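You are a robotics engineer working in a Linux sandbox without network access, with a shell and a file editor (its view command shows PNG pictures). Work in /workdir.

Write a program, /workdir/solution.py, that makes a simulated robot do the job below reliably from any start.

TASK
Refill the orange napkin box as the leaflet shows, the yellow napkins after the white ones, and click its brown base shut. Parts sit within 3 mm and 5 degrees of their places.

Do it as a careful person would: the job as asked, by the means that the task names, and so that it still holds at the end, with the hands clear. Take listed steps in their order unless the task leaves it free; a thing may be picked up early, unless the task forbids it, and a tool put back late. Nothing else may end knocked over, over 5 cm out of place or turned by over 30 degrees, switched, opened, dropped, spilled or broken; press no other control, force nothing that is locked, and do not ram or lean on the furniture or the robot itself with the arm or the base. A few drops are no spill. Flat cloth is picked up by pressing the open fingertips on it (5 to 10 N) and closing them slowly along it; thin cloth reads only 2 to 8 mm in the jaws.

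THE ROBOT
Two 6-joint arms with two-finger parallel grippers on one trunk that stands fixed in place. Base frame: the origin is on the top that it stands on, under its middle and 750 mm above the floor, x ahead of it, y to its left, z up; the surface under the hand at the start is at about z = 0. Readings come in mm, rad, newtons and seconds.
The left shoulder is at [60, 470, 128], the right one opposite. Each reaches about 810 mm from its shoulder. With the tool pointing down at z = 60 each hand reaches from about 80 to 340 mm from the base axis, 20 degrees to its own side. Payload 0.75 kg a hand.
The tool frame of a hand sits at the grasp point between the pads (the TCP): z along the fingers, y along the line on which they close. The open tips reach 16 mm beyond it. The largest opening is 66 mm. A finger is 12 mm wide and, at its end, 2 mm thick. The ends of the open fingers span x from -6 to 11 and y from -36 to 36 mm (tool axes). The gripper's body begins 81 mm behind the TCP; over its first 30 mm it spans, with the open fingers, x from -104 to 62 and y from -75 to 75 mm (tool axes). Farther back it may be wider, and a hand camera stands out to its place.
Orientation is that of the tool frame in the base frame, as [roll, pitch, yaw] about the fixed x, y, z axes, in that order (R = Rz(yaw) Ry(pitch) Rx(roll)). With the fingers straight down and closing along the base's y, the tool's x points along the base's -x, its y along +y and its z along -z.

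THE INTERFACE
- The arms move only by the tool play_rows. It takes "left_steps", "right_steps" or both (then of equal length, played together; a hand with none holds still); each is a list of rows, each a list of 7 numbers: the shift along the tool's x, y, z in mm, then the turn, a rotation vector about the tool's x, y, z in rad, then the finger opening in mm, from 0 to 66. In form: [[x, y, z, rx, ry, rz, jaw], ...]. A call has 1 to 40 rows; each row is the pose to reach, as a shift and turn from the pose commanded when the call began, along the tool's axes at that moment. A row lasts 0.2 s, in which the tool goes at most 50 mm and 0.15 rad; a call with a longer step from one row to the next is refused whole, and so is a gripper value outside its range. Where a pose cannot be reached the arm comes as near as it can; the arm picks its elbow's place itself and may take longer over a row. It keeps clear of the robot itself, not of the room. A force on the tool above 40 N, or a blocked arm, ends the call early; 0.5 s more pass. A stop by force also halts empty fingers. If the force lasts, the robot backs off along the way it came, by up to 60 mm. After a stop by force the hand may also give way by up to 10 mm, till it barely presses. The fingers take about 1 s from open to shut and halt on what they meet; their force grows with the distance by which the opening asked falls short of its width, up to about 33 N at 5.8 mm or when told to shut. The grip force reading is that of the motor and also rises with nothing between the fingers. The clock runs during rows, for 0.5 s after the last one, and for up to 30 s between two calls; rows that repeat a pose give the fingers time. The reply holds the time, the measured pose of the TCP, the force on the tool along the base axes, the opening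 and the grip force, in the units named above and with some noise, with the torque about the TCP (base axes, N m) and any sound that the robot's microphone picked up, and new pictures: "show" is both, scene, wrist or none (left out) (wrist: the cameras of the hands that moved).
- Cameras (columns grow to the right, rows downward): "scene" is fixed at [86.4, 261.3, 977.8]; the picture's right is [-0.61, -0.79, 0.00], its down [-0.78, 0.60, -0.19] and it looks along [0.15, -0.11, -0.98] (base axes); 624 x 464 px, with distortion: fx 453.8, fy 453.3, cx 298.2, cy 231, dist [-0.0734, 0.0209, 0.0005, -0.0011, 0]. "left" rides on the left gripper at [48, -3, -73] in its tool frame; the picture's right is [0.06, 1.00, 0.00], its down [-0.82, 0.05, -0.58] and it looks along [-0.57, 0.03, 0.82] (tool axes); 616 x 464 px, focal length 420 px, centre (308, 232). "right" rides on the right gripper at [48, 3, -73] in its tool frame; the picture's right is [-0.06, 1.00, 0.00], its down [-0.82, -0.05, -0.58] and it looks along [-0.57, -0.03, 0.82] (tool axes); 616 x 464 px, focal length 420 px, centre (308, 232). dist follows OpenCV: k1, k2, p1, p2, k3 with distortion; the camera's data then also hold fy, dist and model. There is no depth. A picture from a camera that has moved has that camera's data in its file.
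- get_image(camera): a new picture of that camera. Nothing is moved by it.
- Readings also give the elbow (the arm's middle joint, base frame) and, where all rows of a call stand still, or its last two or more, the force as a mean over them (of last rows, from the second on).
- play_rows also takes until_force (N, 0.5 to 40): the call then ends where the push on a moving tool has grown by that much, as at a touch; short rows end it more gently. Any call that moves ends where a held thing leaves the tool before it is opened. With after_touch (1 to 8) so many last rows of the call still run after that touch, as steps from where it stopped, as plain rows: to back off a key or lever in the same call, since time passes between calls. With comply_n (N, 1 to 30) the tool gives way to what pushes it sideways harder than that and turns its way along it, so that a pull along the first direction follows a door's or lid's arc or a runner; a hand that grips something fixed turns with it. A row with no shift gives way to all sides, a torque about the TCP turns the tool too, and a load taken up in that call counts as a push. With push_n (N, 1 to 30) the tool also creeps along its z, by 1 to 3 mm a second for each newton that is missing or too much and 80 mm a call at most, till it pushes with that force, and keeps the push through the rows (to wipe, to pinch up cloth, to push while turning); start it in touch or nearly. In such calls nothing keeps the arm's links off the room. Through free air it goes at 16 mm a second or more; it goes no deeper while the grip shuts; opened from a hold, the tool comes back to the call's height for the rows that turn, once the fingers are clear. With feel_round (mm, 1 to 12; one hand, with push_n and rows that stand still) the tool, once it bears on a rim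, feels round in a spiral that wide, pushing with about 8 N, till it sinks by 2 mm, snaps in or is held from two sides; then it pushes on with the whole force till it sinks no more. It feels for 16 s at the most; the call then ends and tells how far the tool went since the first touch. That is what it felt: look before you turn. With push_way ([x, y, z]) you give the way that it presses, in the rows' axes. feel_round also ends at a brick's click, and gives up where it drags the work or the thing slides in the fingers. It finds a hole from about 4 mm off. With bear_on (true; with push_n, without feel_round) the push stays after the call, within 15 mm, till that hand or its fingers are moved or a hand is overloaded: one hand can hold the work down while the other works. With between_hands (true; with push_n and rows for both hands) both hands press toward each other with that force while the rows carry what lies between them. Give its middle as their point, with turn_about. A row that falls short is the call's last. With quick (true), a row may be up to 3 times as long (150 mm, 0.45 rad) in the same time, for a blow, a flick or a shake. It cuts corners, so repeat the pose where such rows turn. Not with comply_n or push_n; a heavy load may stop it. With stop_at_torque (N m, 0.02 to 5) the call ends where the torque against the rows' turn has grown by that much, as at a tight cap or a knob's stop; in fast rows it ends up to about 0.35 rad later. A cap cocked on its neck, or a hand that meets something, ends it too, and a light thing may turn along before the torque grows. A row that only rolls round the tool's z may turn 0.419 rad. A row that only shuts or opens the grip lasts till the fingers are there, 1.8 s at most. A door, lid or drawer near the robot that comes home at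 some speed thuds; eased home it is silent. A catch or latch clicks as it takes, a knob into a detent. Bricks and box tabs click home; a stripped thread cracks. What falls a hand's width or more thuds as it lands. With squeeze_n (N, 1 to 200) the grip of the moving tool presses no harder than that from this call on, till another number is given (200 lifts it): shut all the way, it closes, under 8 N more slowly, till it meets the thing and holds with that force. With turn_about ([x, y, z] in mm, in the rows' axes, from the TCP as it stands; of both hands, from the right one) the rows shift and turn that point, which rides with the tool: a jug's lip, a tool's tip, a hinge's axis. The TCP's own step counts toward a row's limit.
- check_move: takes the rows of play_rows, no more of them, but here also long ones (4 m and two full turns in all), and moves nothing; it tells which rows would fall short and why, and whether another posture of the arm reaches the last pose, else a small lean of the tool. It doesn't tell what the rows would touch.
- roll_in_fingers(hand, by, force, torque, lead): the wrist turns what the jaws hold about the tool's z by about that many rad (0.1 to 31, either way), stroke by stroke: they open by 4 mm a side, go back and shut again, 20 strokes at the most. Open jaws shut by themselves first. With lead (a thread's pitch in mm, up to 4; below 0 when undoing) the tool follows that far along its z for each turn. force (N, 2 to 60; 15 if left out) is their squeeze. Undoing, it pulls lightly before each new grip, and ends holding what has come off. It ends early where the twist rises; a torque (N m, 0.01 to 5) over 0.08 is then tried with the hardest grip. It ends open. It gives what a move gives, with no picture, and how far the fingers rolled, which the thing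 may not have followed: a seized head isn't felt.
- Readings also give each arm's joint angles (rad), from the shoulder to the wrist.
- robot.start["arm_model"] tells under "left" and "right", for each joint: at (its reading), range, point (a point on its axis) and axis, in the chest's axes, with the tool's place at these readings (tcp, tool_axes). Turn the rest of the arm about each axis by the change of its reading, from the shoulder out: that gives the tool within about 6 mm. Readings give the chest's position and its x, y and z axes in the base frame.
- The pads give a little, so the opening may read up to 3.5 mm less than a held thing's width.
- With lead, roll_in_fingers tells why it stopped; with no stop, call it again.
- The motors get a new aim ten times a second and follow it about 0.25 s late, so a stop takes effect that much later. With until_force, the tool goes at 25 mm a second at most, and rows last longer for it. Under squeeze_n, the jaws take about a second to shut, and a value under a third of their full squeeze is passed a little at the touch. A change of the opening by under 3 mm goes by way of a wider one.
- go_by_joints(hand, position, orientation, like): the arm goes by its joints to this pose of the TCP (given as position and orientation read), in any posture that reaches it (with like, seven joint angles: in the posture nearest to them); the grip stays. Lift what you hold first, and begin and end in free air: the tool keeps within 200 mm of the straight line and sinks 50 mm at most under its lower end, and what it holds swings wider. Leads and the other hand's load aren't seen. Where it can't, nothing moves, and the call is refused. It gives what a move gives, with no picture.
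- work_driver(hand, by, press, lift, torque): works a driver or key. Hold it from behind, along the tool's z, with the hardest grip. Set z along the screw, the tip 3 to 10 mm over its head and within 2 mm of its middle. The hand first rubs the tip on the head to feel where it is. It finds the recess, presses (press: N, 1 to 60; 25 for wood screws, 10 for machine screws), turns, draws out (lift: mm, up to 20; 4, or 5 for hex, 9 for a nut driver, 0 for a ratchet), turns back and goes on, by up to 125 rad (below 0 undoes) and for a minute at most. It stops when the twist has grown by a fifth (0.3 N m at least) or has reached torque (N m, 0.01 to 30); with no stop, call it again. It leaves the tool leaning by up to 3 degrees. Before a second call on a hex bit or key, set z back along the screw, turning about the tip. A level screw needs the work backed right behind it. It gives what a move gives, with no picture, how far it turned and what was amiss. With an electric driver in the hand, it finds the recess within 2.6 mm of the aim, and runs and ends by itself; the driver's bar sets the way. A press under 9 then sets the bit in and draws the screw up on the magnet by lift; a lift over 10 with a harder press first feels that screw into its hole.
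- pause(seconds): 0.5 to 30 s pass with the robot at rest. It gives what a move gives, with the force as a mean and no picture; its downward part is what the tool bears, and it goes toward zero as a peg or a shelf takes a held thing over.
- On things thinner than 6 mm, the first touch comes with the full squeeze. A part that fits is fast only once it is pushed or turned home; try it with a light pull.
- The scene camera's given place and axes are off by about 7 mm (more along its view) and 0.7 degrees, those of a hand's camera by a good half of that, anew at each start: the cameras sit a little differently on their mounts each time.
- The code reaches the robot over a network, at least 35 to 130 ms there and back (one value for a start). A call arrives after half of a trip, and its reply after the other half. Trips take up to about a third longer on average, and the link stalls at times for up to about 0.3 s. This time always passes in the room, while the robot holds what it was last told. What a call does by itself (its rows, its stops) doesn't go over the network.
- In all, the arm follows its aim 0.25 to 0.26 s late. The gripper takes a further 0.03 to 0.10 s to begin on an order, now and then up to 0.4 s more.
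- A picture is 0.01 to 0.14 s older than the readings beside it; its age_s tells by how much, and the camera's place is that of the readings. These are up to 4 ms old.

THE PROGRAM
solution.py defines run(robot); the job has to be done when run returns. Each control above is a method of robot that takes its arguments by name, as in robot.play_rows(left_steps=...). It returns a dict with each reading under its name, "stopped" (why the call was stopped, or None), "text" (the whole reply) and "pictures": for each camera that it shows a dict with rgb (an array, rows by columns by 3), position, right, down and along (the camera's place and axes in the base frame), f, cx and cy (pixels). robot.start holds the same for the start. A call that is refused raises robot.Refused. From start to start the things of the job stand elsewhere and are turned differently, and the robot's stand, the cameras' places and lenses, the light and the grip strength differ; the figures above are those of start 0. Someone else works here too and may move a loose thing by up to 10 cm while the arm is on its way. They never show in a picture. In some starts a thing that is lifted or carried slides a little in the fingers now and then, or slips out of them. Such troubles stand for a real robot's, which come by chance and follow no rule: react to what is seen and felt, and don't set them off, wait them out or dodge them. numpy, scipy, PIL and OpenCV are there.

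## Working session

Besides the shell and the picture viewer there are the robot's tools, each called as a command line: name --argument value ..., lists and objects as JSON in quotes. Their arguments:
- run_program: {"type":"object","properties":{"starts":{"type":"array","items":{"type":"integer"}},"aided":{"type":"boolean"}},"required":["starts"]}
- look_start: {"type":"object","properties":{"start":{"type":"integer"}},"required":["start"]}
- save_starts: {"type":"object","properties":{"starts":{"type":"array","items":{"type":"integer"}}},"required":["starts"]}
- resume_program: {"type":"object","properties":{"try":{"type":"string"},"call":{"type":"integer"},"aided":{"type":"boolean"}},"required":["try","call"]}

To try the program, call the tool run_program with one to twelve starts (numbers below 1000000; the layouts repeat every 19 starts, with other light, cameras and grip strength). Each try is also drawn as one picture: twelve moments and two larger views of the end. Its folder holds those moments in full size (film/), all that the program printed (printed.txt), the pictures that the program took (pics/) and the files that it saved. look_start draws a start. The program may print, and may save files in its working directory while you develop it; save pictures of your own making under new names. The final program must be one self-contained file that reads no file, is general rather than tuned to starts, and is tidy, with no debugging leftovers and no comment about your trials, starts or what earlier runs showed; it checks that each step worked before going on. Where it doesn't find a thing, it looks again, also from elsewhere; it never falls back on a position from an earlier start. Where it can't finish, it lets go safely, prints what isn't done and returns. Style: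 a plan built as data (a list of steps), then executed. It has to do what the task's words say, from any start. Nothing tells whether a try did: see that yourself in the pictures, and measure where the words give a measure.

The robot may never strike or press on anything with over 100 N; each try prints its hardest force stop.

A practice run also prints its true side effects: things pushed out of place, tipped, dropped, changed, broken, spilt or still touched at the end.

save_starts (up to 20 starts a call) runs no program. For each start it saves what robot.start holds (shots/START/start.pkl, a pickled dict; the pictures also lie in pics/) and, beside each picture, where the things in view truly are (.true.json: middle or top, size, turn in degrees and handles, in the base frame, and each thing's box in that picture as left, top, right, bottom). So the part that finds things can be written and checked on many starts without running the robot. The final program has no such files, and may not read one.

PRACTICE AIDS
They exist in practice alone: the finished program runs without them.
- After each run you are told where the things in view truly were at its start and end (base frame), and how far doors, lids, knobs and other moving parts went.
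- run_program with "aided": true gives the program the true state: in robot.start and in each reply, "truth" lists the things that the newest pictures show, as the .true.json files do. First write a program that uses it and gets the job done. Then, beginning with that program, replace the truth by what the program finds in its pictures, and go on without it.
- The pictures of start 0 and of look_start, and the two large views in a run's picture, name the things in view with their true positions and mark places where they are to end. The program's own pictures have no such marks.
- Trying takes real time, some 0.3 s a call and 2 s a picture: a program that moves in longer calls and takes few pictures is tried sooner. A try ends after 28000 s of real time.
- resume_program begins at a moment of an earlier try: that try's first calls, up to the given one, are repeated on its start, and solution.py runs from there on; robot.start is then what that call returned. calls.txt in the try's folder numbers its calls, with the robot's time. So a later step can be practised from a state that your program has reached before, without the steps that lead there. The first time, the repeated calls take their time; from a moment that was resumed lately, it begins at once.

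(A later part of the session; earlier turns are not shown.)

View /workdir/v/a.png

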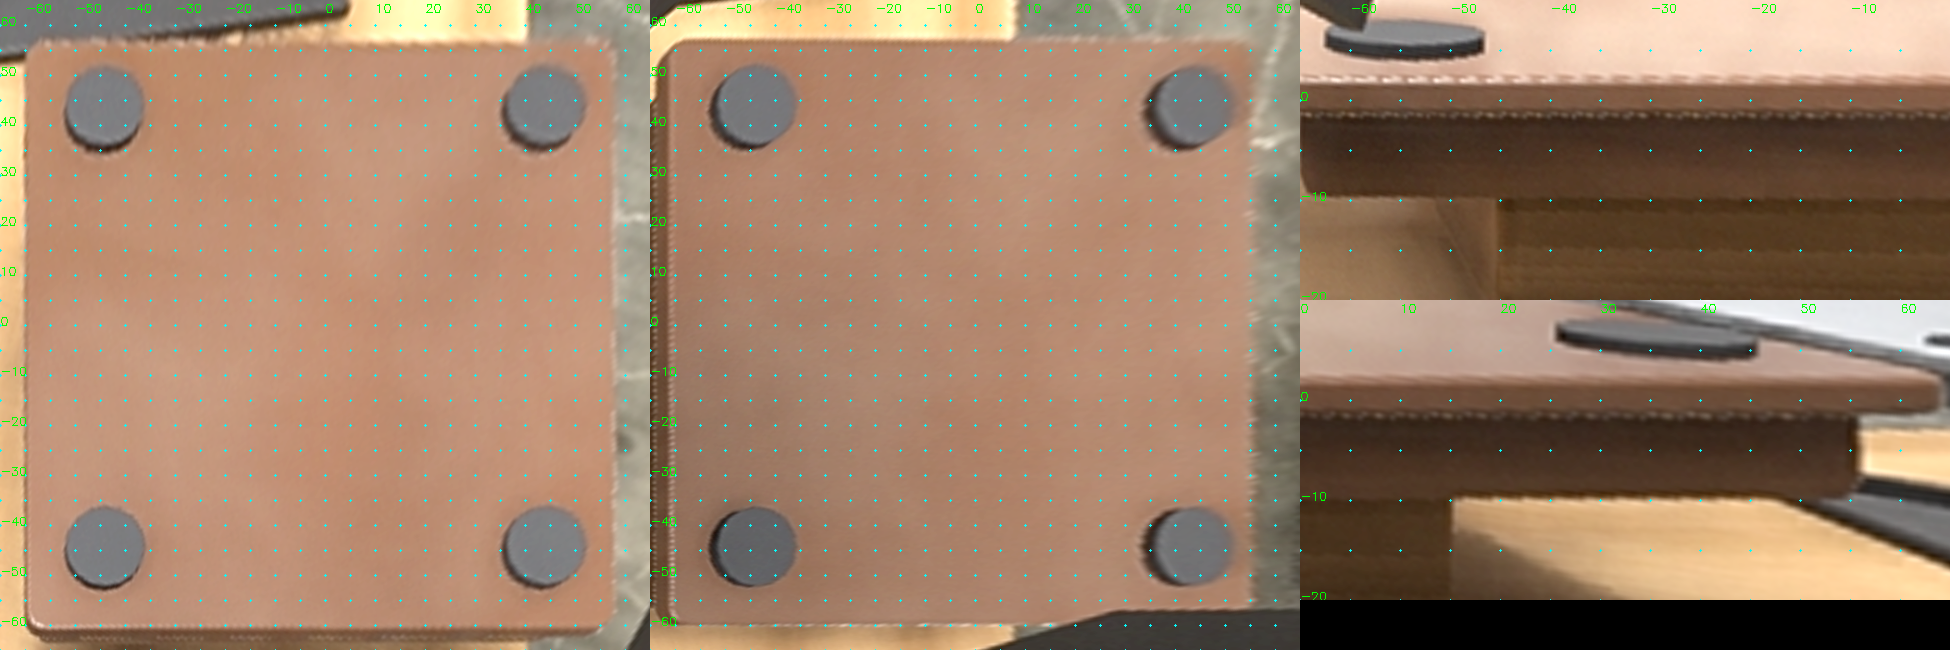

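```bash
cd /workdir && ls -la . src dev runs v | head -120
```

```text
.:
total 48
drwxr-xr-x  9 agent agent 4096 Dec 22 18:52 .
drwxr-xr-x 22 root  root  4096 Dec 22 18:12 ..
drwxr-xr-x  2 agent agent 4096 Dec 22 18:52 dev
drwxr-xr-x  2 agent agent 4096 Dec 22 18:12 pics
drwxr-xr-x  8 agent agent 4096 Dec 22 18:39 runs
drwxr-xr-x 21 agent agent 4096 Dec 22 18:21 shots
-rw-r--r--  1 agent agent 4609 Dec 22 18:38 solution.py
drwxr-xr-x  2 agent agent 4096 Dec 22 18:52 src
drwxr-xr-x  3 agent agent 4096 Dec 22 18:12 start0
drwxr-xr-x  2 agent agent 4096 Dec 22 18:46 v

dev:
total 108
drwxr-xr-x 2 agent agent 4096 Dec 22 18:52 .
drwxr-xr-x 9 agent agent 4096 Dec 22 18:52 ..
-rw-r--r-- 1 agent agent 1298 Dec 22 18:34 an1.py
-rw-r--r-- 1 agent agent 1851 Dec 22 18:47 an10.py
-rw-r--r-- 1 agent agent 1499 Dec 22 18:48 an11.py
-rw-r--r-- 1 agent agent  901 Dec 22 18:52 an12.py
-rw-r--r-- 1 agent agent 1523 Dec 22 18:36 an2.py
-rw-r--r-- 1 agent agent 1189 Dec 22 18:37 an3.py
-rw-r--r-- 1 agent agent 1380 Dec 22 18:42 an4.py
-rw-r--r-- 1 agent agent 2231 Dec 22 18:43 an5.py
-rw-r--r-- 1 agent agent 1340 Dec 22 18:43 an6.py
-rw-r--r-- 1 agent agent 1388 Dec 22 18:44 an7.py
-rw-r--r-- 1 agent agent 2446 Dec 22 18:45 an8.py
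-rw-r--r-- 1 agent agent 3498 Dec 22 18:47 an9.py
-rw-r--r-- 1 agent agent  642 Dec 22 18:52 build.py
-rw-r--r-- 1 agent agent 2294 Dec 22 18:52 dbg.py
-rw-r--r-- 1 agent agent 1798 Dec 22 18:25 kin.py
-rw-r--r-- 1 agent agent 1409 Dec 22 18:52 lib.py
-rw-r--r-- 1 agent agent  611 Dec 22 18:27 sheet.py
-rw-r--r-- 1 agent agent  547 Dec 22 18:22 tab.py
-rw-r--r-- 1 agent agent 9720 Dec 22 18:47 vis.py
-rw-r--r-- 1 agent agent 2966 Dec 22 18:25 x1.py
-rw-r--r-- 1 agent agent 2057 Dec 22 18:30 x2.py
-rw-r--r-- 1 agent agent 1296 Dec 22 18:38 x3.py
-rw-r--r-- 1 agent agent 1515 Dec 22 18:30 xh.py

runs:
total 32
drwxr-xr-x 8 agent agent 4096 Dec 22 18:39 .
drwxr-xr-x 9 agent agent 4096 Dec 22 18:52 ..
drwxr-xr-x 3 agent agent 4096 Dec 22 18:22 002_start1
drwxr-xr-x 4 agent agent 4096 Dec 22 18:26 003_start0
drwxr-xr-x 4 agent agent 4096 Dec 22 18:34 004_start0
drwxr-xr-x 4 agent agent 4096 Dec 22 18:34 004_start1
drwxr-xr-x 4 agent agent 4096 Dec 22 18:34 004_start7
drwxr-xr-x 4 agent agent 4096 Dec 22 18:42 005_start0

src:
total 28
drwxr-xr-x 2 agent agent  4096 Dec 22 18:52 .
drwxr-xr-x 9 agent agent  4096 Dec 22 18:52 ..
-rw-r--r-- 1 agent agent  2029 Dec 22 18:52 10_geometry.py
-rw-r--r-- 1 agent agent 13178 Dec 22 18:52 20_vision.py

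v:
total 10568
drwxr-xr-x 2 agent agent    4096 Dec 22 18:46 .
drwxr-xr-x 9 agent agent    4096 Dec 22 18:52 ..
-rw-r--r-- 1 agent agent  926533 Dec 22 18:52 a.png
-rw-r--r-- 1 agent agent 1928705 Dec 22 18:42 b.png
-rw-r--r-- 1 agent agent  101810 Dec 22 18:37 fits.pkl
-rw-r--r-- 1 agent agent  466609 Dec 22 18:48 fits2.pkl
-rw-r--r-- 1 agent agent 2329487 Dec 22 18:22 sheet0.png
-rw-r--r-- 1 agent agent 2317719 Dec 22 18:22 sheet12.png
-rw-r--r-- 1 agent agent  438568 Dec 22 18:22 sheet18.png
-rw-r--r-- 1 agent agent 2268804 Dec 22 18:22 sheet6.png
-rw-r--r-- 1 agent agent   21933 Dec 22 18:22 tab.txt
```

```bash
cd /workdir && cat src/10_geometry.py src/20_vision.py
```

```text
"""Refill the orange napkin box: two white wads, the yellow wad, the lifter plate, then the snap base.

The left hand carries the parts. The right hand's camera watches them against the box, so every
placement is steered by what is seen and not by the arms' own readings. Lengths are in mm.
"""
import cv2
import numpy as np
from scipy.spatial.transform import Rotation

X, Y, Z = np.eye(3)
DEG = np.pi / 180


class Trouble(Exception):
    """A step did not work out."""


# ---------------------------------------------------------------- poses

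def unit(v):
    v = np.asarray(v, float)
    return v / (np.linalg.norm(v, axis=-1, keepdims=True) + 1e-12)


def turn(vector):
    return cv2.Rodrigues(np.asarray(vector, float))[0]


def turn_of(R):
    return Rotation.from_matrix(R).as_rotvec()


def pose(R=None, p=(0, 0, 0)):
    T = np.eye(4)
    T[:3, :3] = np.eye(3) if R is None else R
    T[:3, 3] = p
    return T


def shift(x=0.0, y=0.0, z=0.0):
    return pose(p=(x, y, z))


def spin(axis, angle):
    return pose(turn(axis * angle))


def inv(T):
    return pose(T[:3, :3].T, -T[:3, :3].T @ T[:3, 3])


def place(T, points):
    return np.asarray(points, float) @ T[:3, :3].T + T[:3, 3]


def gap(A, B):
    """Shift and rotation vector that take pose B to pose A."""
    return np.r_[A[:3, 3] - B[:3, 3], turn_of(A[:3, :3] @ B[:3, :3].T)]


def nudged(T, d):
    return pose(turn(d[3:]) @ T[:3, :3], T[:3, 3] + d[:3])


def axes(z, x):
    z = unit(z)
    x = unit(x - z * np.dot(x, z))
    return np.column_stack([x, np.cross(z, x), z])


def heading(angle):
    return np.array([np.cos(angle), np.sin(angle), 0.0])


def yaw_of(T):
    return np.arctan2(T[1, 0], T[0, 0])


def level(x, y, z, yaw):
    return pose(turn(Z * yaw), (x, y, z))


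def tilt_of(T):
    return np.arccos(np.clip(T[2, 2], -1, 1))


def squared_to(T, yaw):
    """The pose of a square thing, turned by quarters so that its x axis is nearest to that yaw."""
    return T @ spin(Z, np.round((yaw - yaw_of(T)) / (np.pi / 2)) * np.pi / 2)


# ---------------------------------------------------------------- pictures

def band(x, a, b, c, d):
    return np.clip(np.minimum((x - a) / (b - a), (d - x) / (d - c)), 0, 1)


# Soft colour classes over log(red / green), log(green / blue) and brightness.
TONES = {
    'orange': lambda a, b, v: band(a, .36, .48, 1.4, 1.7) * band(b, .1, .25, 3, 4),
    'brown': lambda a, b, v: band(a, .1, .18, .42, .5) * band(a - b, 0, .07, .3, .4),
    'yellow': lambda a, b, v: band(a, -.1, 0, .33, .45) * band(b - a, .25, .45, 3, 4),
    'white': lambda a, b, v: (band(a, -.2, -.1, .22, .38) * band(b, -.3, -.2, .35, .55)
                              * band(v, 60, 115, 300, 400)),
    'dark': lambda a, b, v: (band(a, -.25, -.15, .12, .22) * band(b, -.3, -.2, .15, .3)
                             * band(v, -9, -1, 90, 140)),
}


def sample(image, uv):
    uv = np.asarray(uv, np.float32)
    grid = uv.reshape(len(uv), -1, 2)
    out = cv2.remap(image, grid[..., 0], grid[..., 1], cv2.INTER_LINEAR, borderMode=cv2.BORDER_REPLICATE)
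    return out.reshape(uv.shape[:-1] + image.shape[2:])


class View:
    """A picture with its camera. `grey` is the camera's colour cast, `mask` hides the own fingers."""

    def __init__(self, picture, grey=None):
        R = np.column_stack([picture['right'], picture['down'], picture['along']])
        self.pose = pose(Rotation.from_matrix(R).as_matrix(), picture['position'])
        self.f = np.array([picture['f'], picture.get('fy', picture['f'])])
        self.centre = np.array([picture['cx'], picture['cy']])
        self.dist = np.asarray(picture.get('dist', np.zeros(5)), float)
        self.raw = picture['rgb']  #D
        self.rgb = cv2.GaussianBlur(picture['rgb'].astype(np.float32), (0, 0), .7)
        self.height, self.width = self.rgb.shape[:2]
        logs = np.log(self.rgb + 6)
        a, b = logs[..., 0] - logs[..., 1], logs[..., 1] - logs[..., 2]
        self.bright = self.rgb.max(2)
        if grey is None:
            plain = (np.abs(a) < .2) & (np.abs(b) < .3) & (self.bright > 45) & (self.bright < 200)
            grey = float(np.median(a[plain])), float(np.median(b[plain]))
        self.grey, self.a, self.b = grey, a - grey[0], b - grey[1]
        self.mask = np.zeros((self.height, self.width), bool)
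        self.cache = {}

    @property
    def eye(self):
        return self.pose[:3, 3]

    def tone(self, name):
        if name not in self.cache:
            self.cache[name] = TONES[name](self.a, self.b, self.bright).astype(np.float32)
        return self.cache[name]

    def project(self, points):
        c = place(inv(self.pose), points)
        x = c[..., :2] / np.maximum(c[..., 2:], 1)
        if self.dist.any():
            k1, k2, p1, p2, k3 = self.dist
            u, v, r = x[..., :1], x[..., 1:], np.minimum((x * x).sum(-1, keepdims=True), 2)
            x = x * (1 + r * (k1 + r * (k2 + r * k3))) + np.concatenate(
                [2 * p1 * u * v + p2 * (r + 2 * u * u), p1 * (r + 2 * v * v) + 2 * p2 * u * v], -1)
        return x * self.f + self.centre

    def on_plane(self, uv, z):
        K = np.array([[self.f[0], 0, self.centre[0]], [0, self.f[1], self.centre[1]], [0, 0, 1]])
        x = cv2.undistortPoints(np.asarray(uv, float).reshape(-1, 1, 2), K, self.dist).reshape(-1, 2)
        rays = np.c_[x, np.ones(len(x))] @ self.pose[:3, :3].T
        return self.eye + rays * ((z - self.eye[2]) / np.minimum(rays[:, 2:], -.05))

    def shows(self, uv):
        seen = (uv > 3).all(1) & (uv[:, 0] < self.width - 4) & (uv[:, 1] < self.height - 4)
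        px = uv[seen].round().astype(int)
        seen[seen] = ~self.mask[px[:, 1], px[:, 0]]
        return seen

    def patches(self, tone, z, least):
        """Middles of the patches of a colour that cover at least `least` square mm at height z."""
        mask = cv2.morphologyEx(((self.tone(tone) > .5) & ~self.mask).astype(np.uint8), cv2.MORPH_OPEN,
                                np.ones((3, 3)))
        _, _, stats, middles = cv2.connectedComponentsWithStats(mask)
        found = []
        for area, uv in zip(stats[1:, 4], middles[1:]):
            p = self.on_plane(uv, z)[0]
            if area * (np.linalg.norm(p - self.eye) / self.f[0]) ** 2 > least:
                found.append(p)
        return found

    def edge_maps(self, tone):
        """Half-size maps, for 16 edge directions, of outlines of that colour and of edges within it."""
        if (tone, 'edges') not in self.cache:
            gx, gy = cv2.Sobel(self.rgb, -1, 1, 0) / 4, cv2.Sobel(self.rgb, -1, 0, 1) / 4
            xx, xy, yy = (gx * gx).sum(2), (gx * gy).sum(2), (gy * gy).sum(2)
            full = np.sqrt(xx + yy) + 1e-3
            strength = full / (full + 4 + .08 * self.bright) * ~self.mask
            maps = []
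            for angle in np.arange(16) * np.pi / 8:
                c, s = float(np.cos(angle)), float(np.sin(angle))
                share = (xx * c * c + 2 * xy * c * s + yy * s * s) / (full * full)
                inner, outer = (cv2.warpAffine(self.tone(tone), np.float32([[1, 0, d * c], [0, 1, d * s]]),
                                               (self.width, self.height)) for d in (2.5, -2.5))
                edge = strength * share * share * share * inner
                maps.append([cv2.GaussianBlur(cv2.dilate(m, np.ones((5, 5))), (0, 0), 1.5)[::2, ::2]
                             for m in (edge * (1 - .85 * outer), edge)])
            self.cache[tone, 'edges'] = np.array(maps, np.float32)
        return self.cache[tone, 'edges']


# ---------------------------------------------------------------- shapes, and fitting them to pictures

OUTLINE, CREASE, SPOT = 0, 1, 2     # the thing's colour lies inside the edge, on both sides, outside


class Shape:
    """Points along a thing's edges (with the normals of the faces that meet there) and its solid blocks."""

    def __init__(self, tone):
        self.tone, self.rows, self.solids = tone, np.zeros((0, 14)), []

    def add(self, point, along, face1, face2, radius=0.0, kind=OUTLINE):
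        self.rows = np.vstack([self.rows, np.r_[point, along, face1, face2, radius, kind]])

    def block(self, half, low, high, top=None, bottom=None, corner=None, kind=OUTLINE):
        """A square block; top, bottom and corner are the radii of those edges (None leaves them out)."""
        span = np.linspace(3.5 - half, half - 3.5, int(half / 2))
        for quarter in range(4):
            out = heading(quarter * np.pi / 2)
            along = np.cross(Z, out)
            for radius, z, face in ((top, high, Z), (bottom, low, -Z)):
                for u in span if radius is not None else ():
                    self.add(out * half + along * u + Z * z - (out + face) * radius, along, out, face,
                             radius, kind)
            for z in np.arange(low + 3, high - 2, 4) if corner is not None else ():
                self.add((out + along) * (half - corner) + Z * z, Z, out, along, corner, kind)
        self.solids.append(((-half, -half, low), (half, half, high)))
        return self

    def circle(self, middle, radius, count, kind, side=1):
        for angle in np.arange(count) * 2 * np.pi / count:
            out = heading(angle)
            self.add(np.add(middle, out * radius), np.cross(Z, out), side * out, Z, 0, kind)
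        return self


def behind(points, eye, solids, T, margin=0.0):
    """Which points are hidden from the eye by blocks that stand at pose T."""
    points = place(inv(T), points)
    ray = place(inv(T), eye) - points + 1e-9
    hidden = np.zeros(len(points), bool)
    for low, high in solids:
        a, b = (np.subtract(low, margin) - points) / ray, (np.add(high, margin) - points) / ray
        hidden |= np.maximum(np.minimum(a, b).max(1), 0) < np.minimum(np.maximum(a, b).min(1), 1)
    return hidden


def visible_edges(view, shape, T, others=()):
    """The shape's edge points that show: their kinds, places, pixels and outward directions in the picture."""
    rows = shape.rows
    points, radius, kind = place(T, rows[:, :3]), rows[:, 12:13], rows[:, 13]
    along, face1, face2 = (rows[:, k:k + 3] @ T[:3, :3].T for k in (3, 6, 9))
    sight = unit(view.eye - points)
    front1, front2 = (face1 * sight).sum(1) > 0, (face2 * sight).sum(1) > 0
    rim = (front1 != front2)[:, None]
    out = unit(np.cross(along, sight))
    out *= np.sign((out * np.where(rim, face1 + face2, face1)).sum(1))[:, None]
    points = points + np.where(rim, out, unit(face1 + face2)) * radius
    keep = rim[:, 0] | ((kind != OUTLINE) & front2)
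    keep &= ~behind(points + (face1 + face2) * (.3 + .45 * radius), view.eye, shape.solids, T)
    for solids, where in others:
        keep &= ~behind(points, view.eye, solids, where, .5)
    uv = view.project(points)
    normal = unit((view.project(points + along) - uv)[:, ::-1] * [1, -1])
    normal *= np.sign(((view.project(points + out) - uv) * normal).sum(1))[:, None]
    keep &= view.shows(uv)
    return kind[keep], points[keep], uv[keep], normal[keep]


def nearest_edges(view, tone, kind, uv, normal, reach):
    """For each point, how many pixels outward the best matching edge lies, and how clear it is."""
    steps = np.arange(-reach - 3, reach + 4)
    line = uv[:, None] + steps[:, None] * normal[:, None]
    aside = normal[:, None, ::-1] * [1, -1]
    colour = (sample(view.rgb, line - aside) + sample(view.rgb, line + aside)) / 2
    slope = np.linalg.norm(colour[:, 2:] - colour[:, :-2], axis=2)
    before, here, after = slope[:, 1:-3], slope[:, 2:-2], slope[:, 3:-1]
    match = sample(view.tone(tone), line)
    inner, outer = match[:, :-6], match[:, 6:]
    match = np.choose(kind.astype(int)[:, None], [inner * (1 - .85 * outer), inner, outer * (1 - .85 * inner)])
    score = here / (here + 4 + .08 * colour[:, 3:-3].max(2)) * match * ((here >= before) & (here > after))
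    steps = steps[3:-3]
    best = np.arange(len(uv)), (score * np.exp(-.6 * (steps / reach) ** 2)).argmax(1)
    bend = np.minimum(before[best] - 2 * here[best] + after[best], -1e-6)
    return steps[best[1]] + np.clip(.5 * (before[best] - after[best]) / bend, -.5, .5), score[best]


class Fit:
    """A pose, the share of the shape's visible edges that the picture confirms, and how many those are."""

    def __init__(self, T, share=0.0, count=0.0, weight=None):
        self.T, self.share, self.count = T, share, count
        self.weight = np.zeros((6, 6)) if weight is None else weight

    @property
    def merit(self):
        return self.share * self.count / (self.count + 12)


def refine(view, shape, T, doubt, others=(), prior=None, reaches=(9, 6, 4, 3, 2, 2)):
    """Pull a pose onto the picture's edges; `doubt` (3 shifts, 3 turns) ties it to the prior pose."""
    prior, tie = T if prior is None else prior, np.diag(1 / np.square(doubt))
    for reach in reaches:
        kind, points, uv, normal = visible_edges(view, shape, T, others)
        if len(uv) < 10:
            return Fit(T)
        offset, score = nearest_edges(view, shape.tone, kind, uv, normal, reach)
        clear = np.clip((score - .15) / .35, 0, 1)
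        G = np.stack([((view.project(points + a / 10) - uv) * normal).sum(1) * 10 for a in (X, Y, Z)], 1)
        J, step, pull = np.hstack([G, np.cross(points - T[:3, 3], G)]), np.zeros(6), tie @ gap(prior, T)
        for width in np.array([1, .5, .3, .25]) * reach:
            weighted = J.T * (clear / (1 + ((offset - J @ step) / width) ** 2) ** 2)
            step = np.linalg.solve(weighted @ J + tie, weighted @ offset + pull)
        T = nudged(T, step)
    confirmed = clear * (np.abs(offset - J @ step) < 1)
    fit = Fit(T, confirmed.mean(), confirmed.sum(), weighted @ J)
    fit.dots = uv + normal * (J @ step)[:, None], confirmed  #D
    return fit


def slide(view, shape, guesses, pixels, others=()):
    """Slide each guessed outline over the picture; gives the poses where they match best, best first."""
    r = int(pixels / 2)
    maps = np.pad(view.edge_maps(shape.tone), ((0, 0), (0, 0), (r, r), (r, r)))
    found = []
    for T in guesses:
        kind, _, uv, normal = visible_edges(view, shape, T, others)
        if len(uv) < 20:
            continue
        sector = (np.round(np.arctan2(normal[:, 1], normal[:, 0]) * 8 / np.pi) + 8 * (kind == SPOT)) % 16
        votes = np.zeros((2 * r + 1, 2 * r + 1), np.float32)
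        for (x, y), k, inner in zip((uv / 2).round().astype(int), sector.astype(int), kind == CREASE):
            votes += maps[k, int(inner), y:y + 2 * r + 1, x:x + 2 * r + 1]
        y, x = np.unravel_index(votes.argmax(), votes.shape)
        c = place(inv(view.pose), T[:3, 3])
        aside = np.r_[2 * (np.array([x, y]) - r) / view.f * c[2], 0]
        found.append((votes[y, x] / (len(uv) + 15), pose(T[:3, :3], T[:3, 3] + view.pose[:3, :3] @ aside), T))
    return [(T, guess) for _, T, guess in sorted(found, key=lambda f: -f[0])]


def locate(view, shape, guesses, pixels, doubt, others=(), tries=4):
    fits = [refine(view, shape, T, doubt, others, guess)
            for T, guess in slide(view, shape, guesses, pixels, others)[:tries]]
    best = max(fits, key=lambda f: f.merit, default=Fit(guesses[0]))
    dbg_fit(view, shape, best)  #D
    return best
```

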